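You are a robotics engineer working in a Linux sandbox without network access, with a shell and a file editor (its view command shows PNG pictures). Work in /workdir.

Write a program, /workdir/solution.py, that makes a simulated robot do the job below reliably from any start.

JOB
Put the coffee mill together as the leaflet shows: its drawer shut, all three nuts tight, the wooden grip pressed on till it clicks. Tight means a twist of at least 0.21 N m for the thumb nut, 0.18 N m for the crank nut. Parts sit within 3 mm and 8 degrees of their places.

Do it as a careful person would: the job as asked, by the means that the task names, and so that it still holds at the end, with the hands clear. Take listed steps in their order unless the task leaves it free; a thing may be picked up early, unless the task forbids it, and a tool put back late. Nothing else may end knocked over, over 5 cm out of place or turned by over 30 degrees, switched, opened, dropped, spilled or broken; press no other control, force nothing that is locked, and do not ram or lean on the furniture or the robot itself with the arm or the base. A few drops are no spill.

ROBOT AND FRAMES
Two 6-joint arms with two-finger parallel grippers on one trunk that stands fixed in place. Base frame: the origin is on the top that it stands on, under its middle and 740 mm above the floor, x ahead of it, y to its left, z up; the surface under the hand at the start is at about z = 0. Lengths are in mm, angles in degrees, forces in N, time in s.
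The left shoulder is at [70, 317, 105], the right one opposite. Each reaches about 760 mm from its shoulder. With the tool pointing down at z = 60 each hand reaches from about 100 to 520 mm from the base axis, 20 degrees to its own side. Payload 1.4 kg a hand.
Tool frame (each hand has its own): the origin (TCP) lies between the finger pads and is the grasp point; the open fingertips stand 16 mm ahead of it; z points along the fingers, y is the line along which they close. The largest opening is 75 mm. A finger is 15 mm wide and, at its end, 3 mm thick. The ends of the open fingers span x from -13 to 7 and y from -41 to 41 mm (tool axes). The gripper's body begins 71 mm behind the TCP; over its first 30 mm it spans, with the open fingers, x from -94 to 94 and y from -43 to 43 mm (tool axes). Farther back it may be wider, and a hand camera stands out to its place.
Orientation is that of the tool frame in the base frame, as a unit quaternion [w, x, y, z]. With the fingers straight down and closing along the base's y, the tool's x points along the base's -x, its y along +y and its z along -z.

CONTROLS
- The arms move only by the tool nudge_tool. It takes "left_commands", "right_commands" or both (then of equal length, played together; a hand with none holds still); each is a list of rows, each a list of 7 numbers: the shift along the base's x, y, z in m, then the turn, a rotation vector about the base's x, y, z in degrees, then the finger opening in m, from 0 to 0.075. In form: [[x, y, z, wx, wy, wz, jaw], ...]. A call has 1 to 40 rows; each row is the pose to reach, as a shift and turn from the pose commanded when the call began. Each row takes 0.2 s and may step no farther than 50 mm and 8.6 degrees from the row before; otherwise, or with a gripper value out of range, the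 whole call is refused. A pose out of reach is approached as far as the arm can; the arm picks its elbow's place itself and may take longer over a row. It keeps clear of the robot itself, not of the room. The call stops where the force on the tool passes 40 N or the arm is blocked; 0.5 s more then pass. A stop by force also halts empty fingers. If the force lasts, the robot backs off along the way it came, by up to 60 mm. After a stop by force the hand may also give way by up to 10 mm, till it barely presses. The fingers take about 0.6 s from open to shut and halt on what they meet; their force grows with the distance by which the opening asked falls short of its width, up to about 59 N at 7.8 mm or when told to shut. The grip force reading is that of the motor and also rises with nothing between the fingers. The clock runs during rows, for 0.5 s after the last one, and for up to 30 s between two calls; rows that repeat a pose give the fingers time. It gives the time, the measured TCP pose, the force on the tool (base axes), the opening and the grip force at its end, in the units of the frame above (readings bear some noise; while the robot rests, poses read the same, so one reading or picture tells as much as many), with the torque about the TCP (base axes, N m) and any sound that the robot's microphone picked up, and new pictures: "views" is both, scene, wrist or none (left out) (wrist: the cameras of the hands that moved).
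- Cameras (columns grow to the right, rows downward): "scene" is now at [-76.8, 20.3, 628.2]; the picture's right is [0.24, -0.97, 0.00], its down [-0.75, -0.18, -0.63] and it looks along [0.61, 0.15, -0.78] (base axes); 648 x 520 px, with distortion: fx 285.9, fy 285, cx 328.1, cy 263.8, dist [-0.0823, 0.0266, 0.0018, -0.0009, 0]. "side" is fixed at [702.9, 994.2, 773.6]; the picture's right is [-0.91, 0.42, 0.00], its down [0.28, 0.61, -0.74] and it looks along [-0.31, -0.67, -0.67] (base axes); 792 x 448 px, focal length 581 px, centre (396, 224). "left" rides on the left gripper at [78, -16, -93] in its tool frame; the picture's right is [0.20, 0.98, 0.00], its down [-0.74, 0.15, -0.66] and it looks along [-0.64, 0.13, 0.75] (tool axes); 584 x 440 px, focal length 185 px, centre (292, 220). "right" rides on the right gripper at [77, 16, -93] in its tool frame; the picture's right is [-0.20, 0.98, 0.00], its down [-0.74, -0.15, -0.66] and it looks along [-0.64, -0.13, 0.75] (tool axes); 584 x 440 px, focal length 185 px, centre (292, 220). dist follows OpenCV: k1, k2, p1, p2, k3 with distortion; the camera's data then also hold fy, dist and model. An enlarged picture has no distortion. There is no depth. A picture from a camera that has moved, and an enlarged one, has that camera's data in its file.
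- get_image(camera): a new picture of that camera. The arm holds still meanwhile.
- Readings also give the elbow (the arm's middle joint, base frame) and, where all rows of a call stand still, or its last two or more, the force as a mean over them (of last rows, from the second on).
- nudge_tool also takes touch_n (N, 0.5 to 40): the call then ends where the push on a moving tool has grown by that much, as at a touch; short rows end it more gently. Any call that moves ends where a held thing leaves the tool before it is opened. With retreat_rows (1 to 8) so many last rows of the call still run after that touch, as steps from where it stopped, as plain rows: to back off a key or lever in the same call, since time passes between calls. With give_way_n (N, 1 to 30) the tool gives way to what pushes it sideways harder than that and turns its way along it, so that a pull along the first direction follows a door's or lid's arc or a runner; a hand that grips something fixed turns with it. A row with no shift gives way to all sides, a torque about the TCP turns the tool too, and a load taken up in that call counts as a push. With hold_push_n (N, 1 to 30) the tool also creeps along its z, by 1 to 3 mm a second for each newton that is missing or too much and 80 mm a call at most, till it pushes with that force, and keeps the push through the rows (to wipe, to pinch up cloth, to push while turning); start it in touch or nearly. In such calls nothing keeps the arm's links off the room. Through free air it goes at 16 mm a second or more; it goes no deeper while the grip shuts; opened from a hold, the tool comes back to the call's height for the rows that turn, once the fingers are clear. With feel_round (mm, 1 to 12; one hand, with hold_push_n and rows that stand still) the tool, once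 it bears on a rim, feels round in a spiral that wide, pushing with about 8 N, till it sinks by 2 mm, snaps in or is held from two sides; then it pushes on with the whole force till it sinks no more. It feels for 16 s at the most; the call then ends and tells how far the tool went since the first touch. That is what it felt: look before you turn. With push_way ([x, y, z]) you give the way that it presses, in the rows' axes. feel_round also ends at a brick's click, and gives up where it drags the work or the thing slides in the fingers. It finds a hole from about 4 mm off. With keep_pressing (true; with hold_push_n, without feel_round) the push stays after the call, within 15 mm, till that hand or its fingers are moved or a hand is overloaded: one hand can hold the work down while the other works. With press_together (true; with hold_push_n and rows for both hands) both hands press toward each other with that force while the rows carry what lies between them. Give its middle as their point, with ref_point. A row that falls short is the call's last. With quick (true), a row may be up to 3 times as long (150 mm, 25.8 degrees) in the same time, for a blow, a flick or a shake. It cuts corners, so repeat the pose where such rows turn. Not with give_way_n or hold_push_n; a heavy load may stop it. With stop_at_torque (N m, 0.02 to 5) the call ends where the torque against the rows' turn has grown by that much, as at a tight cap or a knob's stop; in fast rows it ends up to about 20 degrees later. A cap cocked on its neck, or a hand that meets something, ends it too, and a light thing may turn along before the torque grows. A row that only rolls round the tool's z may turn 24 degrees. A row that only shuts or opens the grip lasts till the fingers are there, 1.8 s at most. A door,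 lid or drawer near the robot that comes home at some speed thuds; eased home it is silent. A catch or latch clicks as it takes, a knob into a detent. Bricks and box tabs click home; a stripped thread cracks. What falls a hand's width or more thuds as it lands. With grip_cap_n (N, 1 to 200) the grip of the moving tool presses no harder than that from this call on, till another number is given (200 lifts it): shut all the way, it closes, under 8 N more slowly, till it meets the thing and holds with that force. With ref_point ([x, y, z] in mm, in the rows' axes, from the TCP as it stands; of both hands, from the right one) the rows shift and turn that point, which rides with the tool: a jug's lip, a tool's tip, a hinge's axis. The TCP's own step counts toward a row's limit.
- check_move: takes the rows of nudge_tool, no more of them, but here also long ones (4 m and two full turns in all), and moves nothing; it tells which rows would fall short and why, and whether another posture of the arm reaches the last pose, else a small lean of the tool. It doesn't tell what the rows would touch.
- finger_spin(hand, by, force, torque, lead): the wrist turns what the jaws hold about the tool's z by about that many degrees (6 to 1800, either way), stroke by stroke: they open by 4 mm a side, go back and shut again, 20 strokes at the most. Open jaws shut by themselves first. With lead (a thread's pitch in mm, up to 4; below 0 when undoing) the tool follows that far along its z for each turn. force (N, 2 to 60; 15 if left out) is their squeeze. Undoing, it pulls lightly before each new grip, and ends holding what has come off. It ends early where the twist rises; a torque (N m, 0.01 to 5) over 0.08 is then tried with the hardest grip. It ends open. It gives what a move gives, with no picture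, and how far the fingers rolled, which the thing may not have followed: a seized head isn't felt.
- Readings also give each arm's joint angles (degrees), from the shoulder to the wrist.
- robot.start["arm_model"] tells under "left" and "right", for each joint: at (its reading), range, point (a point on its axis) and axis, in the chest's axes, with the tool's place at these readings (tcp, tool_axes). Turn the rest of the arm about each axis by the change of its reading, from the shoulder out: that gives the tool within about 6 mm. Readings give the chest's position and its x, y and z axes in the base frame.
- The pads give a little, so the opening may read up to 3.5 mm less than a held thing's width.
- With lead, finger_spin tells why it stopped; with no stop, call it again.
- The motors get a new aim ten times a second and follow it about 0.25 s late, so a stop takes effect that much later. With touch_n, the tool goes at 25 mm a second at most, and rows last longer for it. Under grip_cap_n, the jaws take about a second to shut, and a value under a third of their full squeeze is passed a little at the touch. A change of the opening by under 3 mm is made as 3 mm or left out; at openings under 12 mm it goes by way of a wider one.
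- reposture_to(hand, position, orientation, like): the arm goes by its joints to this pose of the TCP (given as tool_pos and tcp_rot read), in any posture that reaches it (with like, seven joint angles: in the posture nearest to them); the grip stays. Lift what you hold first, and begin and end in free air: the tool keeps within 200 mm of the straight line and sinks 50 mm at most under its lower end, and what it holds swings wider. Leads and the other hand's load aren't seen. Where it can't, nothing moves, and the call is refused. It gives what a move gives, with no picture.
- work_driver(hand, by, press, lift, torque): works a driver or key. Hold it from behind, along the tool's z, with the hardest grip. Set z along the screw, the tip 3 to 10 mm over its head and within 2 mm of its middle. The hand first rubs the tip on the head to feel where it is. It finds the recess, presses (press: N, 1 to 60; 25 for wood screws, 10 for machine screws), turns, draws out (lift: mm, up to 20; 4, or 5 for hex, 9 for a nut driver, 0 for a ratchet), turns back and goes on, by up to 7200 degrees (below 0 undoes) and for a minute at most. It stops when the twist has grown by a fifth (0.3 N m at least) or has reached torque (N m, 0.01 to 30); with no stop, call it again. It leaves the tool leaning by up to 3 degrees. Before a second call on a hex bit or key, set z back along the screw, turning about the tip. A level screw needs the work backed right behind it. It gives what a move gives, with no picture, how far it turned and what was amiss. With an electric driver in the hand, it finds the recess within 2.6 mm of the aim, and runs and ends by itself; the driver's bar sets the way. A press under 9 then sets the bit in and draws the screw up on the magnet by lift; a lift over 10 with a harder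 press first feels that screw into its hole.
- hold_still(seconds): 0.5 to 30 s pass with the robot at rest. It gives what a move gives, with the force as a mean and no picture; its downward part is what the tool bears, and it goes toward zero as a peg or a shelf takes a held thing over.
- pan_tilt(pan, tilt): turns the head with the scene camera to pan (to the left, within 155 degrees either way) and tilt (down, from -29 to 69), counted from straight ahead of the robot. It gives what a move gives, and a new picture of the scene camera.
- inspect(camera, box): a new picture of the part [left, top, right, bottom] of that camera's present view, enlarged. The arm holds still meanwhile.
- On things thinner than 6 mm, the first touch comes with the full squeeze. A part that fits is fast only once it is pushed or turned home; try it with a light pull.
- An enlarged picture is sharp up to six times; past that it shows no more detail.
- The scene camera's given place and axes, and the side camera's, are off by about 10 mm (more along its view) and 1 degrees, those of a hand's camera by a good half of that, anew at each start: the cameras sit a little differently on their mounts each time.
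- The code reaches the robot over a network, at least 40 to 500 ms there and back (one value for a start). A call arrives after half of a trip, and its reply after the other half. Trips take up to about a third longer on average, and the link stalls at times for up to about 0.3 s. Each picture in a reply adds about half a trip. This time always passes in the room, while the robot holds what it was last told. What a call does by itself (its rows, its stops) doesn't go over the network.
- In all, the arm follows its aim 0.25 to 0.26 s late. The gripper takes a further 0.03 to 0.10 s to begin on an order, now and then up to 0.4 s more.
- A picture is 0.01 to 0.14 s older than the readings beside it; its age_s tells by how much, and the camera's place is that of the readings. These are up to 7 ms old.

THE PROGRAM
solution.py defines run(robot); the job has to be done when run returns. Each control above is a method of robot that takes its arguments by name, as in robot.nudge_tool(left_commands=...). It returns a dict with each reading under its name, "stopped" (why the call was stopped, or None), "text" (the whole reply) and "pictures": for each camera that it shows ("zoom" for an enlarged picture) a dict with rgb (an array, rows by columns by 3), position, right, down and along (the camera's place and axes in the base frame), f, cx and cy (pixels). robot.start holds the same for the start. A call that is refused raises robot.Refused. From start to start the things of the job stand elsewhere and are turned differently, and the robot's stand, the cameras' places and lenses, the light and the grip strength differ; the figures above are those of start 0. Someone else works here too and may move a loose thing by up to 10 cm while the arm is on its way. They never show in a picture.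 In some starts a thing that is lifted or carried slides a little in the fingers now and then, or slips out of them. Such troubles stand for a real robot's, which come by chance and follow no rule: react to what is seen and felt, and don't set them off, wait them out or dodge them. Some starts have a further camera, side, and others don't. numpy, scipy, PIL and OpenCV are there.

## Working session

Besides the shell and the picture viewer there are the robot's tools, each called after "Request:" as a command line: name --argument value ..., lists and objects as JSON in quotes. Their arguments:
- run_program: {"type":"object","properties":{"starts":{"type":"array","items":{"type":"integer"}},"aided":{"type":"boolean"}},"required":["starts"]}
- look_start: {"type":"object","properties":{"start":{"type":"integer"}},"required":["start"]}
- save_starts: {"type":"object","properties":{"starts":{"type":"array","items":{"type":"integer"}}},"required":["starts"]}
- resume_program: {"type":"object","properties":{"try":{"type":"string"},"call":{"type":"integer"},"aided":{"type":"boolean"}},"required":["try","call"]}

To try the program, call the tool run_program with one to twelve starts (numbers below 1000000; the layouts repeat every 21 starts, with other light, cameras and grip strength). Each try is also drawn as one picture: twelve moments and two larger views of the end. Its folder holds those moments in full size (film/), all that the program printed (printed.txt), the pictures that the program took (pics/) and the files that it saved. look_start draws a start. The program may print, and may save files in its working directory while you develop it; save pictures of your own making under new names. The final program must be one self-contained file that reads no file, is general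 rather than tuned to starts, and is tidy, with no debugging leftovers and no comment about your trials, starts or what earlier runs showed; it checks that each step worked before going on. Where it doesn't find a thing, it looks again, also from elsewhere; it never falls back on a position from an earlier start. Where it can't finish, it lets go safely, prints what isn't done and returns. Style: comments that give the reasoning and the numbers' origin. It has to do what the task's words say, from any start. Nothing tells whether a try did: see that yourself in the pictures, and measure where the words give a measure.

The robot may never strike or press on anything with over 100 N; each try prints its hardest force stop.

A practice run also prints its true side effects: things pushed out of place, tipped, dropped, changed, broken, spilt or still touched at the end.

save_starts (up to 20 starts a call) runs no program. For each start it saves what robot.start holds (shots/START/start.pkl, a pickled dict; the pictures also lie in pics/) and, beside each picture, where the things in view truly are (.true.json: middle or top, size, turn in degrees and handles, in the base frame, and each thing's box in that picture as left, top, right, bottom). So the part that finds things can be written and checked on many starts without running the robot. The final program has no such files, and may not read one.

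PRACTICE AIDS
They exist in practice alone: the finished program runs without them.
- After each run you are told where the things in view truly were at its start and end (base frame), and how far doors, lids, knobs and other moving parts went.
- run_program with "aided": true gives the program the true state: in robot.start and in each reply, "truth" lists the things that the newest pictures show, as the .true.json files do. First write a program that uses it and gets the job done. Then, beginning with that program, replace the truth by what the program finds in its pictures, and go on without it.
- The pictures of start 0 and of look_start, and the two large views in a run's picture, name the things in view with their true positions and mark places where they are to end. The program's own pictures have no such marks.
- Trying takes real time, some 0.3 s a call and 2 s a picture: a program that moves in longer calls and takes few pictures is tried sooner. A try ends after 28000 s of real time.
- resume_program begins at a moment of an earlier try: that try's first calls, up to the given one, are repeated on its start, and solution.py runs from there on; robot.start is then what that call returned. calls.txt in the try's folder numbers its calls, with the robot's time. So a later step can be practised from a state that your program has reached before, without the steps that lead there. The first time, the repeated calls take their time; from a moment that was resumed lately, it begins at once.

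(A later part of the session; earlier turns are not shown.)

Request:
run_program --starts '[147,149,150,151,153,154,156,158,159,164]' --aided true

```text
start 147: the program ran to its end; ended at 1265 s after 1080 calls; force stops 0; side effects: none; picture: runs/045_start147/film.png
truly, at the start (base frame, mm): mill case middle [239.0, 362.0, 55.0], turned 117.0 degrees; grounds drawer middle [466.0, 395.0, 22.0], turned 44.0 degrees; outer burr middle [359.0, 520.0, 11.0], turned 119.0 degrees; steel spindle middle [468.0, 95.0, 81.0], turned -155.0 degrees; thrust washer middle [386.0, -47.0, 4.0], turned -94.0 degrees; cone burr middle [302.0, 76.0, 11.0], turned -43.0 degrees; spindle sleeve middle [301.0, 9.0, 14.0], turned 38.0 degrees; red hopper middle [612.0, 335.0, 29.0], turned -125.0 degrees; hopper cover middle [421.0, 269.0, 8.0], turned 24.0 degrees; notched grind ring middle [402.0, 165.0, 6.0], turned -106.0 degrees; lock ring middle [242.0, -20.0, 4.0], turned 123.0 degrees; crank arm middle [426.0, 609.0, 14.0], turned 11.0 degrees; thumb nut middle [286.0, 165.0, 8.0], turned 51.0 degrees; thumb nut middle [365.0, -146.0, 8.0], turned -68.0 degrees; crank nut middle [131.0, 175.0, 10.0], turned -128.0 degrees; wooden crank grip middle [168.0, 77.0, 13.0], turned 32.0 degrees
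truly, at the end (base frame, mm): mill case middle [360.0, 290.0, 55.0], turned -97.0 degrees; grounds drawer middle [345.0, 291.0, 36.0], turned -97.0 degrees; outer burr middle [368.0, 289.0, 92.0], turned 86.0 degrees; steel spindle middle [368.0, 289.0, 136.0], turned -97.0 degrees; thrust washer middle [368.0, 288.0, 89.0], turned -117.0 degrees; cone burr middle [443.0, 276.0, 11.0], turned 161.0 degrees; spindle sleeve middle [301.0, 9.0, 14.0], turned 38.0 degrees; red hopper middle [612.0, 335.0, 29.0], turned -124.0 degrees; hopper cover middle [461.0, 456.0, 8.0], turned 40.0 degrees; notched grind ring middle [402.0, 165.0, 6.0], turned -106.0 degrees; lock ring middle [242.0, -20.0, 4.0], turned 123.0 degrees; crank arm middle [426.0, 609.0, 14.0], turned 11.0 degrees; thumb nut middle [286.0, 165.0, 8.0], turned 51.0 degrees; thumb nut middle [365.0, -146.0, 8.0], turned -68.0 degrees; crank nut middle [131.0, 175.0, 10.0], turned -128.0 degrees; wooden crank grip middle [168.0, 77.0, 13.0], turned 32.0 degrees
Trouble: the drawer isn't home
Trouble: dropped for practice
Trouble: dropped for practice
Trouble: the arm would meet the robot
Trouble: the arm would meet the robot
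Trouble: the arm would meet the robot
gave up

start 149: the program ran to its end; ended at 1350 s after 888 calls; force stops 1, the hardest at 44 N; side effects: mill nut1 on the floor; picture: runs/045_start149/film.png
truly, at the start (base frame, mm): mill case middle [402.0, 71.0, 55.0], turned -177.0 degrees; grounds drawer middle [702.0, 110.0, 22.0], turned -66.0 degrees; outer burr middle [382.0, 298.0, 11.0], turned -168.0 degrees; steel spindle middle [206.0, -1.0, 81.0], turned 143.0 degrees; thrust washer middle [254.0, 171.0, 4.0], turned 23.0 degrees; cone burr middle [246.0, 301.0, 11.0], turned -80.0 degrees; spindle sleeve middle [377.0, -93.0, 14.0], turned 180.0 degrees; red hopper middle [589.0, -25.0, 29.0], turned 150.0 degrees; hopper cover middle [733.0, -40.0, 8.0], turned 177.0 degrees; notched grind ring middle [289.0, -137.0, 6.0], turned -75.0 degrees; lock ring middle [242.0, 79.0, 4.0], turned -148.0 degrees; crank arm middle [498.0, 212.0, 14.0], turned -151.0 degrees; thumb nut middle [97.0, 132.0, 8.0], turned -16.0 degrees; thumb nut middle [393.0, 220.0, 8.0], turned -179.0 degrees; crank nut middle [162.0, 78.0, 10.0], turned 168.0 degrees; wooden crank grip middle [266.0, -80.0, 13.0], turned -167.0 degrees
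truly, at the end (base frame, mm): mill case middle [320.0, 75.0, 55.0], turned -133.0 degrees; grounds drawer middle [309.0, 85.0, 36.0], turned -133.0 degrees; outer burr middle [325.0, 70.0, 92.0], turned 168.0 degrees; steel spindle middle [326.0, 70.0, 136.0], turned 46.0 degrees; spindle sleeve middle [325.0, 70.0, 129.0], turned -170.0 degrees; red hopper middle [326.0, 69.0, 118.0], turned -133.0 degrees; hopper cover middle [884.0, 52.0, 8.0], turned -58.0 degrees; notched grind ring middle [289.0, -137.0, 6.0], turned -75.0 degrees; lock ring middle [166.0, -96.0, 4.0], turned -180.0 degrees; crank arm middle [498.0, 212.0, 14.0], turned -151.0 degrees; thumb nut middle [97.0, 132.0, 8.0], turned -16.0 degrees; thumb nut middle [331.0, 823.0, -732.0], turned -1.0 degrees; crank nut middle [162.0, 78.0, 10.0], turned 168.0 degrees; wooden crank grip middle [267.0, -82.0, 13.0], turned -99.0 degrees; spindle block middle [206.0, 0.0, 13.0], turned 143.0 degrees
Trouble: dropped for practice
Trouble: stopped in row 3 (right hand): the held thing left the tool; the commanded pose is now the measured one
Trouble: dropped for practice
Trouble: the arm would meet the robot
Trouble: the arm would meet the robot
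Trouble: the spindle has been moved
Trouble: a pose is out of reach
Trouble: stopped in row 29 (left hand): the held thing left the tool; the commanded pose is now the measured one
Trouble: stopped in row 21 (right hand): the force on the tool passed its limit at 44 N (the readings are from after the stop); the commanded pose is now the measured one
Trouble: the hopper has been moved
Trouble: the hopper has been moved
Trouble: dropped for practice
gave up

start 150: the program ran to its end; ended at 1352 s after 1076 calls; force stops 0; side effects: mill sleeve on the floor; picture: runs/045_start150/film.png
truly, at the start (base frame, mm): mill case middle [332.0, 210.0, 55.0], turned -91.0 degrees; grounds drawer middle [231.0, 570.0, 22.0], turned 83.0 degrees; outer burr middle [235.0, 450.0, 11.0], turned -56.0 degrees; steel spindle middle [309.0, 71.0, 81.0], turned -96.0 degrees; thrust washer middle [96.0, 166.0, 4.0], turned 98.0 degrees; cone burr middle [264.0, -6.0, 11.0], turned 172.0 degrees; spindle sleeve middle [217.0, 190.0, 14.0], turned 50.0 degrees; red hopper middle [405.0, 519.0, 29.0], turned -110.0 degrees; hopper cover middle [272.0, 364.0, 8.0], turned 111.0 degrees; notched grind ring middle [608.0, -3.0, 6.0], turned 22.0 degrees; lock ring middle [489.0, 229.0, 4.0], turned 2.0 degrees; crank arm middle [168.0, 246.0, 14.0], turned -84.0 degrees; thumb nut middle [172.0, -71.0, 8.0], turned 6.0 degrees; thumb nut middle [462.0, 355.0, 8.0], turned -34.0 degrees; crank nut middle [191.0, 63.0, 10.0], turned 98.0 degrees; wooden crank grip middle [293.0, -89.0, 13.0], turned 66.0 degrees
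truly, at the end (base frame, mm): mill case middle [332.0, 210.0, 55.0], turned -91.0 degrees; grounds drawer middle [231.0, 570.0, 22.0], turned 83.0 degrees; outer burr middle [235.0, 450.0, 11.0], turned -56.0 degrees; steel spindle middle [308.0, 71.0, 81.0], turned -96.0 degrees; thrust washer middle [96.0, 166.0, 4.0], turned 98.0 degrees; cone burr middle [264.0, -6.0, 11.0], turned 172.0 degrees; spindle sleeve middle [-56.0, 407.0, -731.0], turned -19.0 degrees; red hopper middle [405.0, 519.0, 29.0], turned -110.0 degrees; hopper cover middle [272.0, 364.0, 8.0], turned 111.0 degrees; notched grind ring middle [608.0, -3.0, 6.0], turned 22.0 degrees; lock ring middle [489.0, 229.0, 4.0], turned 2.0 degrees; crank arm middle [586.0, 155.0, 14.0], turned -148.0 degrees; thumb nut middle [172.0, -71.0, 8.0], turned 6.0 degrees; thumb nut middle [462.0, 355.0, 8.0], turned -34.0 degrees; crank nut middle [191.0, 63.0, 10.0], turned 98.0 degrees; wooden crank grip middle [293.0, -89.0, 13.0], turned 66.0 degrees
Trouble: dropped for practice
Trouble: dropped for practice
Trouble: not found: sleeve
Trouble: not found: sleeve
Trouble: not found: sleeve
Trouble: not found: sleeve
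Trouble: not found: sleeve
Trouble: not found: sleeve
gave up

start 151: the program ran to its end; ended at 404 s after 349 calls; force stops 0; side effects: none; picture: runs/045_start151/film.png
truly, at the start (base frame, mm): mill case middle [394.0, -4.0, 55.0], turned 174.0 degrees; grounds drawer middle [543.0, 97.0, 22.0], turned -179.0 degrees; outer burr middle [582.0, 200.0, 11.0], turned -170.0 degrees; steel spindle middle [205.0, -73.0, 81.0], turned -179.0 degrees; thrust washer middle [286.0, -125.0, 4.0], turned 162.0 degrees; cone burr middle [139.0, -15.0, 11.0], turned 51.0 degrees; spindle sleeve middle [370.0, 109.0, 14.0], turned -57.0 degrees; red hopper middle [594.0, -140.0, 29.0], turned 173.0 degrees; hopper cover middle [731.0, -59.0, 8.0], turned 7.0 degrees; notched grind ring middle [263.0, 11.0, 6.0], turned 91.0 degrees; lock ring middle [170.0, -240.0, 4.0], turned -85.0 degrees; crank arm middle [720.0, 83.0, 14.0], turned 141.0 degrees; thumb nut middle [456.0, 176.0, 8.0], turned 157.0 degrees; thumb nut middle [318.0, 203.0, 8.0], turned 25.0 degrees; crank nut middle [143.0, -103.0, 10.0], turned 87.0 degrees; wooden crank grip middle [279.0, -293.0, 13.0], turned -5.0 degrees
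truly, at the end (base frame, mm): mill case middle [394.0, -4.0, 55.0], turned 174.0 degrees; grounds drawer middle [543.0, 97.0, 22.0], turned -179.0 degrees; outer burr middle [582.0, 200.0, 11.0], turned -170.0 degrees; steel spindle middle [205.0, -73.0, 81.0], turned -179.0 degrees; thrust washer middle [286.0, -125.0, 4.0], turned 162.0 degrees; cone burr middle [139.0, -15.0, 11.0], turned 51.0 degrees; spindle sleeve middle [370.0, 109.0, 14.0], turned -57.0 degrees; red hopper middle [594.0, -140.0, 29.0], turned 173.0 degrees; hopper cover middle [731.0, -59.0, 8.0], turned 7.0 degrees; notched grind ring middle [263.0, 11.0, 6.0], turned 91.0 degrees; lock ring middle [170.0, -240.0, 4.0], turned -85.0 degrees; crank arm middle [720.0, 83.0, 14.0], turned 141.0 degrees; thumb nut middle [456.0, 176.0, 8.0], turned 157.0 degrees; thumb nut middle [318.0, 203.0, 8.0], turned 25.0 degrees; crank nut middle [143.0, -103.0, 10.0], turned 87.0 degrees; wooden crank grip middle [279.0, -293.0, 13.0], turned -5.0 degrees
Trouble: the mill case isn't in sight
Trouble: the mill case isn't in sight
Trouble: the mill case isn't in sight
Trouble: the mill case isn't in sight
Trouble: the mill case isn't in sight
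Trouble: the mill case isn't in sight
Trouble: the mill case isn't in sight
Trouble: the mill case isn't in sight
Trouble: the mill case isn't in sight
Trouble: the mill case isn't in sight
FAILED the mill case isn't in sight

start 153: the program ran to its end; ended at 939 s after 862 calls; force stops 0; side effects: none; picture: runs/045_start153/film.png
truly, at the start (base frame, mm): mill case middle [428.0, -22.0, 55.0], turned 177.0 degrees; grounds drawer middle [463.0, 232.0, 22.0], turned 59.0 degrees; outer burr middle [742.0, 110.0, 11.0], turned 2.0 degrees; steel spindle middle [251.0, 39.0, 81.0], turned -151.0 degrees; thrust washer middle [238.0, -110.0, 4.0], turned -134.0 degrees; cone burr middle [154.0, 236.0, 11.0], turned 154.0 degrees; spindle sleeve middle [289.0, -101.0, 14.0], turned 100.0 degrees; red hopper middle [654.0, -111.0, 29.0], turned -157.0 degrees; hopper cover middle [581.0, 1.0, 8.0], turned 88.0 degrees; notched grind ring middle [283.0, 125.0, 6.0], turned -68.0 degrees; lock ring middle [70.0, -84.0, 4.0], turned -102.0 degrees; crank arm middle [614.0, 226.0, 14.0], turned -162.0 degrees; thumb nut middle [435.0, 104.0, 8.0], turned 13.0 degrees; thumb nut middle [307.0, 195.0, 8.0], turned 133.0 degrees; crank nut middle [568.0, 85.0, 10.0], turned 163.0 degrees; wooden crank grip middle [139.0, -51.0, 13.0], turned 65.0 degrees
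truly, at the end (base frame, mm): mill case middle [408.0, -129.0, 55.0], turned 104.0 degrees; grounds drawer middle [422.0, -126.0, 36.0], turned 104.0 degrees; outer burr middle [400.0, -131.0, 92.0], turned -75.0 degrees; steel spindle middle [400.0, -131.0, 136.0], turned -168.0 degrees; thrust washer middle [400.0, -130.0, 89.0], turned -152.0 degrees; cone burr middle [400.0, -130.0, 104.0], turned 85.0 degrees; spindle sleeve middle [400.0, -130.0, 129.0], turned 85.0 degrees; red hopper middle [400.0, -131.0, 118.0], turned -77.0 degrees; hopper cover middle [581.0, 1.0, 8.0], turned 88.0 degrees; notched grind ring middle [283.0, 125.0, 6.0], turned -68.0 degrees; lock ring middle [70.0, -84.0, 4.0], turned -102.0 degrees; crank arm middle [614.0, 226.0, 14.0], turned -162.0 degrees; thumb nut middle [690.0, -52.0, 15.0], turned -69.0 degrees; thumb nut middle [546.0, 25.0, 16.0], turned -144.0 degrees; crank nut middle [460.0, 120.0, 10.0], turned 148.0 degrees; wooden crank grip middle [139.0, -51.0, 13.0], turned 65.0 degrees
Trouble: dropped for practice
Trouble: dropped for practice
Trouble: dropped for practice
Trouble: dropped for practice
Trouble: the arm would meet the robot
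Trouble: the arm would meet the robot
Trouble: the arm would meet the robot
Trouble: the arm would meet the robot
Trouble: the arm would meet the robot
Trouble: the arm would meet the robot
Trouble: the arm would meet the robot
Trouble: the arm would meet the robot
Trouble: the arm would meet the robot
Trouble: the arm would meet the robot
Trouble: the arm would meet the robot
Trouble: the arm would meet the robot
Trouble: the arm would meet the robot
Trouble: the arm would meet the robot
Trouble: the arm would meet the robot
Trouble: the arm would meet the robot
Trouble: the arm would meet the robot
Trouble: the arm would meet the robot
Trouble: the arm would meet the robot
Trouble: the arm would meet the robot
Trouble: the arm would meet the robot
Trouble: the arm would meet the robot
Trouble: the arm would meet the robot
Trouble: the arm would meet the robot
Trouble: the arm would meet the robot
Trouble: the arm would meet the robot
Trouble: the arm would meet the robot
FAILED the arm would meet the robot
The right hand couldn't be cleared: the arm would meet the robot

start 154: the program ran to its end; ended at 411 s after 312 calls; force stops 0; side effects: none; picture: runs/045_start154/film.png
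truly, at the start (base frame, mm): mill case middle [395.0, 175.0, 55.0], turned -140.0 degrees; grounds drawer middle [643.0, 490.0, 22.0], turned 24.0 degrees; outer burr middle [370.0, 315.0, 11.0], turned -133.0 degrees; steel spindle middle [317.0, 53.0, 81.0], turned -150.0 degrees; thrust washer middle [271.0, 246.0, 4.0], turned -33.0 degrees; cone burr middle [506.0, 77.0, 11.0], turned -84.0 degrees; spindle sleeve middle [202.0, 64.0, 14.0], turned -77.0 degrees; red hopper middle [537.0, 348.0, 29.0], turned -162.0 degrees; hopper cover middle [375.0, 437.0, 8.0], turned -72.0 degrees; notched grind ring middle [165.0, -76.0, 6.0], turned -120.0 degrees; lock ring middle [297.0, -57.0, 4.0], turned -68.0 degrees; crank arm middle [194.0, 274.0, 14.0], turned 57.0 degrees; thumb nut middle [429.0, -144.0, 8.0], turned 15.0 degrees; thumb nut middle [276.0, 357.0, 8.0], turned 168.0 degrees; crank nut middle [181.0, 142.0, 10.0], turned -148.0 degrees; wooden crank grip middle [442.0, 54.0, 13.0], turned 138.0 degrees
truly, at the end (base frame, mm): mill case middle [391.0, 171.0, 55.0], turned -118.0 degrees; grounds drawer middle [378.0, 177.0, 36.0], turned -118.0 degrees; outer burr middle [398.0, 167.0, 92.0], turned -115.0 degrees; steel spindle middle [634.0, 126.0, 6.0], turned -43.0 degrees; thrust washer middle [271.0, 246.0, 4.0], turned -33.0 degrees; cone burr middle [506.0, 77.0, 11.0], turned -84.0 degrees; spindle sleeve middle [202.0, 64.0, 14.0], turned -77.0 degrees; red hopper middle [537.0, 348.0, 29.0], turned -162.0 degrees; hopper cover middle [375.0, 437.0, 8.0], turned -72.0 degrees; notched grind ring middle [165.0, -76.0, 6.0], turned -120.0 degrees; lock ring middle [297.0, -57.0, 4.0], turned -68.0 degrees; crank arm middle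 [194.0, 274.0, 14.0], turned 57.0 degrees; thumb nut middle [429.0, -144.0, 8.0], turned 15.0 degrees; thumb nut middle [276.0, 357.0, 8.0], turned 168.0 degrees; crank nut middle [181.0, 142.0, 10.0], turned -148.0 degrees; wooden crank grip middle [407.0, -16.0, 13.0], turned 66.0 degrees
Trouble: dropped for practice
Trouble: dropped for practice
Trouble: the spindle is out of reach
Trouble: the spindle is out of reach
Trouble: the spindle is out of reach
Trouble: the spindle is out of reach
Trouble: the spindle is out of reach
Trouble: the spindle is out of reach
Trouble: the spindle is out of reach
Trouble: the spindle is out of reach
Trouble: the spindle is out of reach
FAILED the spindle is out of reach

start 156: the program ran to its end; ended at 1209 s after 712 calls; force stops 0; side effects: none; picture: runs/045_start156/film.png
truly, at the start (base frame, mm): mill case middle [344.0, 211.0, 55.0], turned -92.0 degrees; grounds drawer middle [435.0, 556.0, 22.0], turned 119.0 degrees; outer burr middle [286.0, 517.0, 11.0], turned 43.0 degrees; steel spindle middle [323.0, 60.0, 81.0], turned -59.0 degrees; thrust washer middle [384.0, -198.0, 4.0], turned -103.0 degrees; cone burr middle [180.0, 214.0, 11.0], turned 69.0 degrees; spindle sleeve middle [521.0, -182.0, 14.0], turned 24.0 degrees; red hopper middle [374.0, 386.0, 29.0], turned -91.0 degrees; hopper cover middle [477.0, 213.0, 8.0], turned 173.0 degrees; notched grind ring middle [247.0, -57.0, 6.0], turned 13.0 degrees; lock ring middle [149.0, -15.0, 4.0], turned -77.0 degrees; crank arm middle [199.0, 408.0, 14.0], turned 151.0 degrees; thumb nut middle [406.0, -118.0, 8.0], turned -20.0 degrees; thumb nut middle [209.0, 37.0, 8.0], turned 120.0 degrees; crank nut middle [184.0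, 114.0, 10.0], turned 58.0 degrees; wooden crank grip middle [492.0, 83.0, 13.0], turned 141.0 degrees
truly, at the end (base frame, mm): mill case middle [343.0, 210.0, 55.0], turned -93.0 degrees; grounds drawer middle [329.0, 212.0, 36.0], turned -93.0 degrees; outer burr middle [351.0, 209.0, 92.0], turned -33.0 degrees; steel spindle middle [352.0, 209.0, 136.0], turned -4.0 degrees; thrust washer middle [352.0, 209.0, 89.0], turned -63.0 degrees; spindle sleeve middle [352.0, 209.0, 128.0], turned 90.0 degrees; red hopper middle [353.0, 209.0, 118.0], turned -93.0 degrees; hopper cover middle [352.0, 209.0, 150.0], turned -99.0 degrees; notched grind ring middle [352.0, 209.0, 164.0], turned 55.0 degrees; lock ring middle [352.0, 210.0, 174.0], turned -5.0 degrees; crank arm middle [215.0, 419.0, 14.0], turned -171.0 degrees; thumb nut middle [348.0, 150.0, 102.0], turned -16.0 degrees; thumb nut middle [355.0, 269.0, 102.0], turned 107.0 degrees; crank nut middle [184.0, 114.0, 10.0], turned 58.0 degrees; wooden crank grip middle [492.0, 83.0, 13.0], turned 141.0 degrees; spindle block middle [323.0, 62.0, 13.0], turned -59.0 degrees
Trouble: dropped for practice
Trouble: dropped for practice
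Trouble: dropped for practice
Trouble: stopped in row 6 (left hand): the held thing left the tool; the commanded pose is now the measured one
Trouble: dropped for practice
gave up

start 158: the program ran to its end; ended at 1064 s after 1165 calls; force stops 0; side effects: none; picture: runs/045_start158/film.png
truly, at the start (base frame, mm): mill case middle [457.0, 186.0, 55.0], turned -133.0 degrees; grounds drawer middle [521.0, 329.0, 22.0], turned -143.0 degrees; outer burr middle [394.0, 384.0, 11.0], turned -122.0 degrees; steel spindle middle [495.0, 42.0, 81.0], turned -139.0 degrees; thrust washer middle [210.0, 245.0, 4.0], turned -125.0 degrees; cone burr middle [307.0, -2.0, 11.0], turned 173.0 degrees; spindle sleeve middle [477.0, -92.0, 14.0], turned 155.0 degrees; red hopper middle [658.0, 269.0, 29.0], turned -136.0 degrees; hopper cover middle [567.0, 428.0, 8.0], turned 98.0 degrees; notched grind ring middle [240.0, -82.0, 6.0], turned -40.0 degrees; lock ring middle [240.0, 79.0, 4.0], turned 143.0 degrees; crank arm middle [291.0, 154.0, 14.0], turned 113.0 degrees; thumb nut middle [306.0, -190.0, 8.0], turned 70.0 degrees; thumb nut middle [603.0, 141.0, 8.0], turned 142.0 degrees; crank nut middle [357.0, 66.0, 10.0], turned -162.0 degrees; wooden crank grip middle [136.0, 8.0, 13.0], turned -175.0 degrees
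truly, at the end (base frame, mm): mill case middle [393.0, 242.0, 55.0], turned -84.0 degrees; grounds drawer middle [379.0, 241.0, 36.0], turned -84.0 degrees; outer burr middle [401.0, 243.0, 92.0], turned -147.0 degrees; steel spindle middle [401.0, 243.0, 136.0], turned -83.0 degrees; thrust washer middle [401.0, 242.0, 89.0], turned -180.0 degrees; cone burr middle [401.0, 243.0, 104.0], turned -147.0 degrees; spindle sleeve middle [401.0, 243.0, 129.0], turned 159.0 degrees; red hopper middle [401.0, 242.0, 118.0], turned -84.0 degrees; hopper cover middle [567.0, 428.0, 8.0], turned 99.0 degrees; notched grind ring middle [240.0, -82.0, 6.0], turned -40.0 degrees; lock ring middle [240.0, 79.0, 4.0], turned 143.0 degrees; crank arm middle [291.0, 154.0, 14.0], turned 113.0 degrees; thumb nut middle [543.0, 387.0, 15.0], turned 49.0 degrees; thumb nut middle [481.0, 270.0, 8.0], turned 40.0 degrees; crank nut middle [357.0, 66.0, 10.0], turned -162.0 degrees; wooden crank grip middle [136.0, 8.0, 13.0], turned -175.0 degrees
Trouble: dropped for practice
Trouble: dropped for practice
Trouble: dropped for practice
Trouble: not found: thumb nut
Trouble: not found: thumb nut
gave up

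start 159: the program ran to its end; ended at 1243 s after 1047 calls; force stops 0; side effects: none; picture: runs/045_start159/film.png
truly, at the start (base frame, mm): mill case middle [429.0, 130.0, 55.0], turned 91.0 degrees; grounds drawer middle [190.0, 404.0, 22.0], turned -150.0 degrees; outer burr middle [199.0, 6.0, 11.0], turned 73.0 degrees; steel spindle middle [397.0, -18.0, 81.0], turned -92.0 degrees; thrust washer middle [436.0, -161.0, 4.0], turned 46.0 degrees; cone burr middle [468.0, -114.0, 11.0], turned -5.0 degrees; spindle sleeve middle [333.0, -64.0, 14.0], turned 165.0 degrees; red hopper middle [431.0, 394.0, 29.0], turned -99.0 degrees; hopper cover middle [181.0, 203.0, 8.0], turned 48.0 degrees; notched grind ring middle [295.0, -139.0, 6.0], turned -165.0 degrees; lock ring middle [204.0, -266.0, 4.0], turned -38.0 degrees; crank arm middle [287.0, 45.0, 14.0], turned 114.0 degrees; thumb nut middle [494.0, -65.0, 8.0], turned -151.0 degrees; thumb nut middle [414.0, -93.0, 8.0], turned 101.0 degrees; crank nut middle [360.0, -144.0, 10.0], turned -161.0 degrees; wooden crank grip middle [207.0, -68.0, 13.0], turned -86.0 degrees
truly, at the end (base frame, mm): mill case middle [379.0, 170.0, 55.0], turned -121.0 degrees; grounds drawer middle [367.0, 178.0, 36.0], turned -121.0 degrees; outer burr middle [386.0, 166.0, 92.0], turned 61.0 degrees; steel spindle middle [386.0, 166.0, 136.0], turned -123.0 degrees; thrust washer middle [386.0, 166.0, 89.0], turned 111.0 degrees; cone burr middle [385.0, 166.0, 104.0], turned -21.0 degrees; spindle sleeve middle [386.0, 167.0, 129.0], turned -159.0 degrees; red hopper middle [387.0, 165.0, 118.0], turned -121.0 degrees; hopper cover middle [181.0, 203.0, 8.0], turned 48.0 degrees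; notched grind ring middle [295.0, -139.0, 6.0], turned -165.0 degrees; lock ring middle [204.0, -266.0, 4.0], turned -38.0 degrees; crank arm middle [287.0, 45.0, 14.0], turned 114.0 degrees; thumb nut middle [477.0, 171.0, 10.0], turned -137.0 degrees; thumb nut middle [419.0, -93.0, 8.0], turned -166.0 degrees; crank nut middle [360.0, -145.0, 10.0], turned -161.0 degrees; wooden crank grip middle [137.0, 25.0, 13.0], turned -140.0 degrees
Trouble: dropped for practice
Trouble: dropped for practice
Trouble: dropped for practice
Trouble: not found: thumb nut
Trouble: not found: thumb nut
Trouble: not found: thumb nut
Trouble: not found: thumb nut
Trouble: the thumb nut isn't where it was
gave up

start 164: the program ran to its end; ended at 1505 s after 986 calls; force stops 0; side effects: none; picture: runs/045_start164/film.png
truly, at the start (base frame, mm): mill case middle [383.0, 112.0, 55.0], turned -135.0 degrees; grounds drawer middle [315.0, 375.0, 22.0], turned -156.0 degrees; outer burr middle [663.0, 298.0, 11.0], turned 171.0 degrees; steel spindle middle [303.0, -44.0, 81.0], turned -147.0 degrees; thrust washer middle [222.0, 139.0, 4.0], turned -20.0 degrees; cone burr middle [329.0, -118.0, 11.0], turned 124.0 degrees; spindle sleeve middle [133.0, -2.0, 14.0], turned -58.0 degrees; red hopper middle [493.0, 212.0, 29.0], turned -34.0 degrees; hopper cover middle [529.0, 486.0, 8.0], turned -70.0 degrees; notched grind ring middle [345.0, 244.0, 6.0], turned 58.0 degrees; lock ring middle [410.0, -266.0, 4.0], turned 63.0 degrees; crank arm middle [590.0, 292.0, 14.0], turned 137.0 degrees; thumb nut middle [203.0, -48.0, 8.0], turned 152.0 degrees; thumb nut middle [214.0, 236.0, 8.0], turned -146.0 degrees; crank nut middle [495.0, -58.0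, 10.0], turned -68.0 degrees; wooden crank grip middle [395.0, -55.0, 13.0], turned -148.0 degrees
truly, at the end (base frame, mm): mill case middle [383.0, 112.0, 55.0], turned -135.0 degrees; grounds drawer middle [373.0, 122.0, 36.0], turned -135.0 degrees; outer burr middle [389.0, 106.0, 92.0], turned 163.0 degrees; steel spindle middle [389.0, 106.0, 136.0], turned -134.0 degrees; thrust washer middle [303.0, 126.0, 18.0], turned -25.0 degrees; cone burr middle [329.0, -118.0, 11.0], turned 124.0 degrees; spindle sleeve middle [133.0, -2.0, 14.0], turned -58.0 degrees; red hopper middle [493.0, 212.0, 29.0], turned -34.0 degrees; hopper cover middle [529.0, 486.0, 8.0], turned -70.0 degrees; notched grind ring middle [345.0, 244.0, 6.0], turned 58.0 degrees; lock ring middle [410.0, -266.0, 4.0], turned 63.0 degrees; crank arm middle [590.0, 292.0, 14.0], turned 137.0 degrees; thumb nut middle [203.0, -48.0, 8.0], turned 152.0 degrees; thumb nut middle [214.0, 236.0, 8.0], turned -146.0 degrees; crank nut middle [495.0, -58.0, 10.0], turned -68.0 degrees; wooden crank grip middle [396.0, -58.0, 13.0], turned -80.0 degrees
Trouble: dropped for practice
Trouble: the arm would meet the robot
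Trouble: the arm would meet the robot
Trouble: the arm would meet the robot
Trouble: the arm would meet the robot
Trouble: not found: thrust washer
Trouble: not found: thrust washer
Trouble: not found: thrust washer
gave up
```

```bash
cd /workdir; for s in 147 149 150 153 154 156 158 159 164; do echo "== $s"; grep "DROP\|STEP\|GAVE\|FAILED" runs/045_start$s/log.txt | grep -v "^TO" | grep -B1 "DROP\|GAVE\|FAILED" | grep -v "^--" | cut -c1-230; done
```

```text
== 147
STEP 7 put the thrust washer on #247 285s cpu 26 real 384
  DROP thrust washer #261 306s [494.2 271.3 307.1] in case frame [ -2.9 125.1 307.1] [([545.0, 263.0, 4.0], -97.0, 180)]
STEP 8 put the cone burr on #294 357s cpu 32 real 477
  DROP cone burr #309 379s [465.9 270.3 340.8] in case frame [  1.4  96.9 340.8] [([443.0, 276.0, 11.0], 161.0, 180)]
GAVE UP #1080 1263s
== 149
STEP 2 put the drawer in #90 113s cpu 14 real 147
  DROP thumb nut #105 132s [457.1 279.1  41.7] in case frame [ -65.8 -214.7   41.7] [([97.0, 132.0, 8.0], -16.0, 0), ([454.0, 280.0, 8.0], -170.0, 0)]
STEP 6 put the spindle on #256 376s cpu 38 real 443
  DROP spindle #271 397s [231.1  -9.8 148.4] in case frame [121.4 -16.5 148.4] [([50.0, 22.0, 6.0], -166.0, 92)]
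STEP 11 tighten the first thumb nut #778 1153s cpu 210 real 1706
  DROP thumb nut #792 1178s [502.6 167.  270.6] in case frame [-191.8   60.6  270.6] [([97.0, 132.0, 8.0], -16.0, 0), ([331.0, 823.0, -732.0], -1.0, 180)]
GAVE UP #888 1347s
== 150
STEP 2 put the drawer in #76 92s cpu 13 real 119
  DROP crank arm #93 117s [321.7 109.6 351.8] in case frame [ 98.3 -13.6 351.8] [([586.0, 155.0, 14.0], -148.0, 0)]
  DROP sleeve #116 163s [263.4  10.5 304.8] in case frame [198.4 -70.4 304.8] [([-56.0, 407.0, -731.0], -19.0, 90)]
GAVE UP #1076 1345s
== 153
STEP 2 put the drawer in #67 85s cpu 13 real 112
  DROP thumb nut #83 107s [522.6 161.4 109.4] in case frame [ -79.5 -191.4  109.4] [([690.0, -52.0, 15.0], -69.0, 90), ([307.0, 195.0, 8.0], 133.0, 0)]
STEP 8 put the cone burr on #364 498s cpu 36 real 609
  DROP cone burr #383 524s [187.5 200.1  57.8] in case frame [373.8 132.9  57.8] [([184.0, 204.0, 11.0], 146.0, 0)]
STEP 9 put the sleeve on #421 579s cpu 43 real 733
  DROP sleeve #436 603s [ 426.9 -245.6  284.5] in case frame [-117.7   13.4  284.5] [([359.0, -255.0, 14.0], 80.0, 0)]
STEP 11 tighten the first thumb nut #497 689s cpu 51 real 908
  DROP thumb nut #513 710s [ 466.1 -122.4  382.9] in case frame [ -8.1 -55.6 382.9] [([690.0, -52.0, 15.0], -69.0, 90), ([546.0, 25.0, 16.0], -144.0, 117)]
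FAILED #856 935s the arm would meet the robot
== 154
STEP 4 bring the case within reach #138 174s cpu 20 real 225
  DROP wooden grip #153 198s [439.3  22.3  44.3] in case frame [ 67.4 124.3  44.3] [([431.0, 46.0, 13.0], 64.0, 86)]
STEP 6 put the spindle on #227 315s cpu 36 real 388
  DROP spindle #241 338s [454.8 171.7 353.8] in case frame [-32.2  33.4 353.8] [([634.0, 126.0, 6.0], -43.0, 92)]
FAILED #305 400s the spindle is out of reach
== 156
STEP 2 put the drawer in #76 97s cpu 13 real 130
  DROP cone burr #91 117s [202.7 152.3  71.7] in case frame [  63.5 -146.2   71.7] [([201.0, 163.0, 11.0], 52.0, 0)]
STEP 9 put the sleeve on #261 383s cpu 30 real 478
  DROP sleeve #276 405s [ 485.3 -150.7   46.8] in case frame [352.9 151.5  46.8] [([505.0, -139.0, 14.0], 12.0, 0)]
STEP 10 put the hopper on #317 467s cpu 36 real 595
  DROP hopper #331 491s [426.6 264.9 295.1] in case frame [-58.7  72.3 295.1] [([494.0, 276.0, 29.0], -91.0, 91)]
STEP 16 put the crank arm on #691 1176s cpu 81 real 1951
  DROP crank arm #705 1199s [212.8 410.4  52.5] in case frame [-194.  -149.6   52.5] [([215.0, 419.0, 14.0], -171.0, 0)]
GAVE UP #712 1207s
== 158
STEP 9 put the sleeve on #250 303s cpu 26 real 414
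  DROP sleeve #265 324s [487.1  73.8 162.7] in case frame [173.4  67.4 162.7] [([469.0, 95.0, 14.0], 166.0, 0)]
STEP 11 tighten the first thumb nut #327 404s cpu 33 real 568
  DROP thumb nut #342 425s [593.7 250.2 444.5] in case frame [  6.8 188.7 444.5] [([543.0, 387.0, 15.0], 49.0, 90), ([603.0, 141.0, 8.0], 142.0, 0)]
  DROP thumb nut #383 475s [448.9 265.3 398.8] in case frame [-20.6  45.7 398.8] [([543.0, 387.0, 15.0], 49.0, 90), ([481.0, 270.0, 8.0], 40.0, 180)]
GAVE UP #1165 1062s
== 159
STEP 7 put the thrust washer on #227 291s cpu 24 real 372
  DROP thrust washer #242 320s [ 531.9 -114.8  168.1] in case frame [163.  271.  168.1] [([579.0, -156.0, 4.0], 50.0, 180)]
STEP 11 tighten the first thumb nut #350 471s cpu 33 real 621
  DROP thumb nut #364 490s [582.4  33.1 292.9] in case frame [ 11.7 236.5 292.9] [([494.0, -65.0, 8.0], -151.0, 0), ([419.0, -93.0, 8.0], -166.0, 180)]
  DROP thumb nut #391 534s [454.5 176.4 192.6] in case frame [-44.7  52.9 192.6] [([477.0, 171.0, 10.0], -137.0, 32), ([419.0, -93.0, 8.0], -166.0, 180)]
GAVE UP #1047 1242s
== 164
STEP 7 put the thrust washer on #224 340s cpu 35 real 420
  DROP thrust washer #239 364s [321.9 157.1 123.2] in case frame [ 13.9 -75.6 123.2] [([303.0, 126.0, 18.0], -25.0, 180)]
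GAVE UP #986 1501s
```

View /workdir/runs/045_start151/film.png

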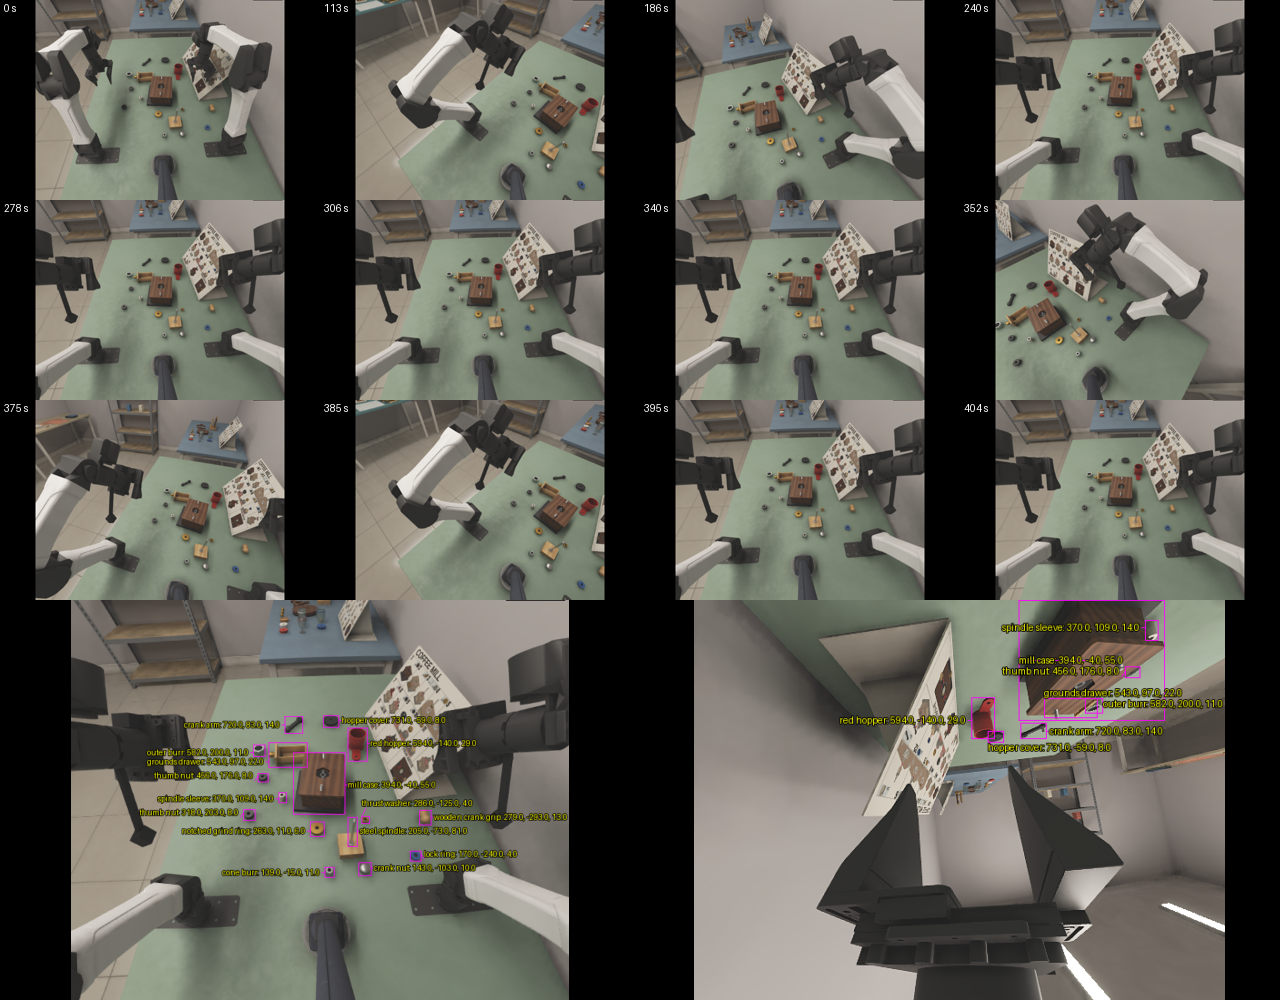

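```bash
cd /workdir && head -30 runs/045_start151/log.txt | cut -c1-200; cat tmp/rv.py; cat src/d_wcolour.py
```

```text
TO DROP ['thumb nut', 'thumb nut', 'sleeve', 'spindle', 'wooden grip']
STEP 0 find the parts #0 0s cpu 1 real 0
      sight_fingers v0 #4 left => fit(0.94 n496 s0.5 [-0.  -0.   0.   0.2 -0.   0.2]) 
      sight_fingers v1 #6 left => fit(0.93 n295 s1.1 [-0.  -0.   0.2  0.   0.4  0.1]) 
      sight_fingers v2 #10 right => fit(0.95 n514 s1.0 [-2.9 -0.7 -3.  -0.1  0.3  0. ]) 
      sight_fingers v3 #12 right => fit(0.95 n294 s0.9 [-0.1  0.   0.2 -0.   0.3  0. ]) 
      FOUND spindle's block [214.8 -97.6  12.8] 1 v8
  TROUBLE #38 48s the mill case isn't in sight ['survey', 'look_round']
      sight_fingers v19 #42 left => fit(0.96 n292 s0.4 [-0.   0.  -0.1  0.  -0.   0.1]) 
      sight_fingers v20 #44 left => fit(0.95 n294 s1.0 [-0.1 -0.   0.2  0.   0.3  0.1]) 
      sight_fingers v21 #46 right => fit(0.95 n295 s0.3 [ 0.  -0.  -0.2 -0.  -0.   0. ]) 
      sight_fingers v22 #48 right => fit(0.95 n294 s0.7 [-0.   0.   0.1 -0.   0.2  0. ]) 
  TROUBLE #72 88s the mill case isn't in sight ['survey', 'look_round']
      sight_fingers v37 #76 left => fit(0.96 n292 s0.4 [-0.   0.  -0.1  0.  -0.1  0.1]) 
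      sight_fingers v38 #78 left => fit(0.94 n295 s0.8 [-0.1 -0.   0.1  0.   0.3  0.1]) 
      sight_fingers v39 #80 right => fit(0.95 n515 s0.4 [ 0.  -0.  -0.2  0.  -0.1 -0. ]) 
      sight_fingers v40 #82 right => fit(0.95 n294 s0.7 [-0.   0.   0.1 -0.   0.2  0. ]) 
  TROUBLE #106 127s the mill case isn't in sight ['survey', 'look_round']
      sight_fingers v55 #110 left => fit(0.96 n292 s0.4 [ 0.   0.  -0.1  0.  -0.1  0.1]) 
      sight_fingers v56 #112 left => fit(0.94 n295 s0.8 [-0.  -0.   0.1  0.   0.2  0. ]) 
      sight_fingers v57 #114 right => fit(0.95 n515 s0.4 [ 0.  -0.  -0.1  0.  -0.1 -0. ]) 
      sight_fingers v58 #116 right => fit(0.95 n294 s0.6 [-0.   0.   0.1 -0.   0.2  0. ]) 
  TROUBLE #140 166s the mill case isn't in sight ['survey', 'look_round']
      sight_fingers v73 #144 left => fit(0.96 n292 s0.4 [ 0.   0.  -0.1  0.  -0.1  0. ]) 
      sight_fingers v74 #146 left => fit(0.94 n295 s0.8 [-0.  -0.   0.1  0.   0.2  0. ]) 
      sight_fingers v75 #148 right => fit(0.95 n515 s0.4 [ 0.  -0.  -0.1  0.  -0.1 -0. ]) 
      sight_fingers v76 #150 right => fit(0.95 n294 s0.6 [-0.   0.   0.1 -0.   0.2  0. ]) 
  TROUBLE #174 205s the mill case isn't in sight ['survey', 'look_round']
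      sight_fingers v91 #178 left => fit(0.96 n292 s0.5 [ 0.   0.  -0.1  0.  -0.1  0. ]) 
      sight_fingers v92 #180 left => fit(0.95 n517 s0.7 [-0.  -0.   0.1  0.   0.2  0. ]) 
from tmp.fake import *
def bench(f):
    """a Mill around a saved view"""
    v=dev.loadview(g,f); d=v.d; b=Mill.__new__(Mill); b.robot=None; b.refuted=[]; b.spindle_drawn=True; b.shunned=[]; b.table=None; b.bearings=Bearings(d['mounts']); b.bearings.x=d['x'].copy(); b.bearings.P=d['P'].astype(float)
    b.arms={s:Arm(s,b) for s in SIDES}
    for s,a in b.arms.items(): a.q=d['q'][s]; a.gap=d['gap'][s]
    K={k.name:k for k in g.values() if isinstance(k,Kind)}; b.things=[Thing(K[n],T,b) for n,T in d['things']]
    run=os.path.dirname(f); b.table_tints={}
    for n in ('scene','left','right'):
        class W: rgb=cv2.imread(f'{run}/pics/000_{n}.png')[...,::-1]
        b.table_tints[n]=table_tint(W)
    b.blank_arms(v); b.look=lambda *a,**k:v; b.given=lambda n:v.given
    return b,v


# --------------------------------------------------------------------------------------
# Colour. Light and colour cast differ from camera to camera, so a pixel's tint (log red/green,
# log blue/green, log green) is counted from the table's. Each paint is the box of tints that
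# its faces were measured to have.
# --------------------------------------------------------------------------------------

DARK = ((0.07, 0.07, -1.6), (0.15, 0.15, -0.45))
PALE_WOOD = ((0.20, -0.27, -0.8), (0.40, -0.12, 0.4))
YELLOW = ((0.10, -0.60, -0.8), (0.38, -0.25, 0.7))
PAINTS = {"table": ((-0.02, -0.03, -1.0), (0.035, 0.035, 0.5)),
          "black": DARK, "iron": DARK, "plinth": DARK,
          "steel": ((0.07, 0.07, -0.3), (0.14, 0.14, 0.6)),
          "mirror": ((-0.02, -0.02, -1.0), (0.045, 0.045, -0.25)),
          "white": ((0.065, -0.02, -0.5), (0.14, 0.06, 0.6)),
          "beech": PALE_WOOD, "oak": PALE_WOOD,
          "brass": YELLOW, "bronze": YELLOW,
          "walnut": ((0.22, -0.14, -1.4), (0.45, 0.03, -0.25)),
          "red": ((0.50, -0.02, -1.7), (1.20, 0.15, -0.4)),
          "blue": ((-0.40, 0.30, -0.9), (-0.05, 0.80, 0.3))}
TINT_BLUR = vec(0.03, 0.03, 0.15)


def tints(view):
    logs = np.log(cv2.GaussianBlur(view.rgb.astype(np.float32), (0, 0), 1.0) + 6)
    return np.dstack([logs[..., 0] - logs[..., 1], logs[..., 2] - logs[..., 1], logs[..., 1]])


def table_tint(view):
    """The table is the greenest of the picture's common tints."""
    tint = tints(view)[::4, ::4].reshape(-1, 3)
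    counts, reds, blues = np.histogram2d(tint[:, 0], tint[:, 1], 100, [[-0.5, 0.5], [-0.6, 0.4]])
    counts = ndimage.gaussian_filter(counts, 1.5)
    peaks = np.argwhere((counts == ndimage.maximum_filter(counts, 7)) & (counts > 0.06 * counts.max()))
    red, blue = peaks[peaks.sum(1).argmin()]
    return np.median(tint[np.abs(tint[:, :2] - (reds[red], blues[blue]) - 0.005).max(1) < 0.03], 0)


def fill(mask, view, points, faces=None, grow=0.0):
    """Mark where a mesh, or else the hull of some points, shows in a view, `grow` mm wider."""
    local = view.local(points)
    ahead = local[:, 2] > 15
    if ahead.sum() < 3:
        return
    at = np.round(np.clip(view.pixels(local), -5000, 5000)).astype(np.int32)
    width = int(min(2 * grow * view.f / np.median(local[ahead, 2]), 200))
    for corners in [cv2.convexHull(at[ahead])] if faces is None else at[faces[ahead[faces].all(1)]]:
        cv2.fillConvexPoly(mask, corners, 1)
        if width > 1:
            cv2.polylines(mask, [corners], True, 1, width)


class Colours:
    """What the pixels of a view look like. Those of `covered` tell nothing, since the robot or a
    known thing shows there; those of `beyond` lie past the table's edge."""

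    def __init__(self, view, table):
        self.view, self.tint, self._likeness = view, tints(view) - table, {}
        # The table is brighter in some places than in others.
        sample = self.tint[::6, ::6].reshape(-1, 3)
        self.tint[..., 2] -= np.median(np.r_[np.zeros(300), sample[np.abs(sample[:, :2]).max(1) < 0.04, 2]])
        self.covered, self.beyond = view.blind.copy(), np.ones_like(view.blind)
        green = cv2.findNonZero(cv2.morphologyEx((self.like("table") > 0.7).astype(np.uint8), cv2.MORPH_OPEN, np.ones((7, 7))))
        self.table_hull = np.zeros((0, 2), np.int32) if green is None else cv2.convexHull(green)[:, 0]
        if len(self.table_hull):
            cv2.fillConvexPoly(self.beyond, self.table_hull, 0)

    def like(self, paint):
        if PAINTS[paint] not in self._likeness:
            low, high = np.array(PAINTS[paint], np.float32)
            out = np.maximum(np.maximum(low - self.tint, self.tint - high), 0) / TINT_BLUR.astype(np.float32)
            self._likeness[PAINTS[paint]] = np.exp(-0.5 * np.einsum("ijk,ijk->ij", out, out))
        return self._likeness[PAINTS[paint]]

    def blobs(self, keen=False, least=50.0):
        """Patches of over `least` square mm that are neither table nor known, as pixels; largest first.
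        From afar, bright steel has the table's tint; a `keen` look takes any light or dark speck as well."""
        strange = self.like("table") < 0.4
        if keen:
            light = np.clip(self.tint[..., 2] * 50 + 128, 0, 255).astype(np.uint8)
            strange |= cv2.absdiff(light, cv2.medianBlur(light, 21)) > 14
        strange = (strange & (self.covered == 0) & (self.beyond == 0)).astype(np.uint8)
        count, labels, stats, middles = cv2.connectedComponentsWithStats(cv2.morphologyEx(strange, cv2.MORPH_OPEN, np.ones((2, 2))))
        areas = stats[:, 4] * (self.view.local(self.view.on_level(middles, 0))[:, 2] / self.view.f) ** 2
        return [np.argwhere(labels == k)[:, ::-1] for k in 1 + np.argsort(-areas[1:]) if areas[k] > least]

    def area(self, paint, blob):
        """The square mm of a blob that show a paint."""
        depth = self.view.local(self.view.on_level(blob.mean(0), 0))[2]
        return self.like(paint)[blob[:, 1], blob[:, 0]].sum() * (depth / self.view.f) ** 2

    def agreement(self, mesh, T, shifts=((0, 0),)):
        """How well a mesh's paints show where it is drawn, with bare table around it: up to 1, for
        each of these shifts in pixels. Also the share of it that is in sight."""
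        view = self.view
        points, paints, _ = patches(view, mesh, T, count=70)
        known = np.isin(paints, list(PAINTS))
        inner, paints = view.project(apply(T, points[known])), paints[known]
        hull = cv2.convexHull(np.clip(view.project(apply(T, mesh.points)), -5000, 5000).astype(np.float32))[:, 0]
        if len(inner) < 5 or len(hull) < 3:
            return np.zeros(len(shifts)), np.zeros(len(shifts))
        ends = np.cumsum(np.linalg.norm(hull - np.roll(hull, 1, 0), axis=1))
        outer = np.column_stack([np.interp(np.arange(32) / 32 * ends[-1], ends, hull[:, k], period=ends[-1]) for k in (0, 1)])
        away = outer - outer.mean(0)
        lengths = np.linalg.norm(away, axis=1, keepdims=True) + 1e-9
        outer += away / lengths * (2 + 0.12 * lengths.mean())

        def looked_up(at):
            spots = np.round(at + np.asarray(shifts)[:, None]).astype(int)
            x, y = np.clip(spots, 0, view.size.astype(int) - 1).transpose(2, 0, 1)
            return x, y, view.inside(spots, 0) & (self.covered[y, x] == 0)

        x, y, open_ = looked_up(inner)
        own = np.zeros(x.shape)
        for paint in set(paints):
            own[:, paints == paint] = self.like(paint)[y[:, paints == paint], x[:, paints == paint]]
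        inside = ((1.3 * own - 0.3 - 0.4 * self.like("table")[y, x] * (paints != "mirror")) * open_).sum(1) / (open_.sum(1) + 0.05 * len(inner))
        shown = open_.mean(1)
        x, y, open_ = looked_up(outer)
        open_ &= self.beyond[y, x] == 0
        main = max(sorted(set(paints)), key=lambda paint: (paint != "mirror") * (paints == paint).sum())
        outside = ((self.like("table")[y, x] - self.like(main)[y, x]) * open_).sum(1) / (open_.sum(1) + 3)
        return 0.6 * inside + 0.45 * outside, shown

    def guess(self, kind, stance, blob):
        """The best poses of a thing on this blob by its colours: (agreement, pose), best first."""
        view, centre = self.view, self.view.on_level(blob.mean(0), 0)
        size = kind.radius * view.f / view.local(centre)[2]
        stride = max(size / 6, 1.5)
        spots = np.unique(np.round(blob[::int(stride)] / stride), axis=0) * stride
        spots = np.unique(np.vstack([spots + stride * vec(i, j) for i in (-2, 0, 2) for j in (-2, 0, 2)]), axis=0)
        spots = spots[::len(spots) // 3000 + 1]
        period = kind.period if abs(stance[2, 2]) > 0.9 else 360
        found = []
        for yaw in range(0, period or 1, 4 if kind is SPINDLE else 15):
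            at = centre
            # The perspective changes over a large blob, so the mesh is drawn again where it did best.
            for _ in range(2):
                T = flat(*at[:2], yaw) @ stance
                score, shown = self.agreement(kind.mesh, T, spots - view.project(at))
                score *= np.clip(shown / 0.6, 0, 1)
                before, at = at, view.on_level(spots[score.argmax()], 0)
                if norm(at - before) < 25:
                    break
            found.append((float(score.max()), shifted(T, at - before)))
        found.sort(key=lambda pair: -pair[0])
        return [(score, T) for k, (score, T) in enumerate(found)
                if all(abs(wrap(rotvec(T @ inv(P))[2], period or 1)) > 20 for _, P in found[:k])]

    def straight_feet(self, length):
        """Poses of boards that face the camera: where the table ends on a straight line of this length."""
        view, bare = self.view, (self.like("table") > 0.5).astype(np.uint8)
        inner = cv2.erode(1 - self.beyond, np.ones((9, 9))) & (1 - self.covered)
        ends = cv2.dilate(bare, np.ones((3, 3))) & (1 - bare) & inner
        points = view.on_level(np.argwhere(ends)[:, ::-1], 0)
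        points = points[np.linalg.norm(points, axis=1) < 1200]
        # Along a line, its edge counts for it, bare table against it, and what is covered neither way.
        support = np.where(cv2.dilate(ends, np.ones((3, 3))), 1, np.where(self.covered, 0.2, -bare.astype(float))).astype(np.float32)
        marks, window = np.arange(-1200, 1200, 10.0), round(length / 10)
        stencil = np.r_[-np.ones(3), np.ones(window), -np.ones(3)] / window
        found = []
        for yaw in range(0, 180, 2):
            counts, offsets = np.histogram(points @ along(yaw + 90), np.arange(-1200, 1200, 5))
            for k in np.argsort(-counts)[:3]:
                line = np.outer(marks, along(yaw)) + (offsets[k] + 2.5) * along(yaw + 90)
                at = view.project(line)
                score = np.convolve(view.sample(at, support) * view.inside(at), stencil, "same")
                T = flat(*line[score.argmax(), :2], yaw)
                found.append((score.max(), T if T[:3, 1] @ (T[:3, 3] - view.camera[:3, 3]) > 0 else T @ flat(0, 0, 180)))
        kept = []
        for score, T in sorted(found, key=lambda pair: -pair[0]):
            if score > 0.35 and all(distance > 70 or angle > 15 for distance, angle in (apart(T, P) for P in kept)):
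                kept.append(T)
        return kept[:5]
```

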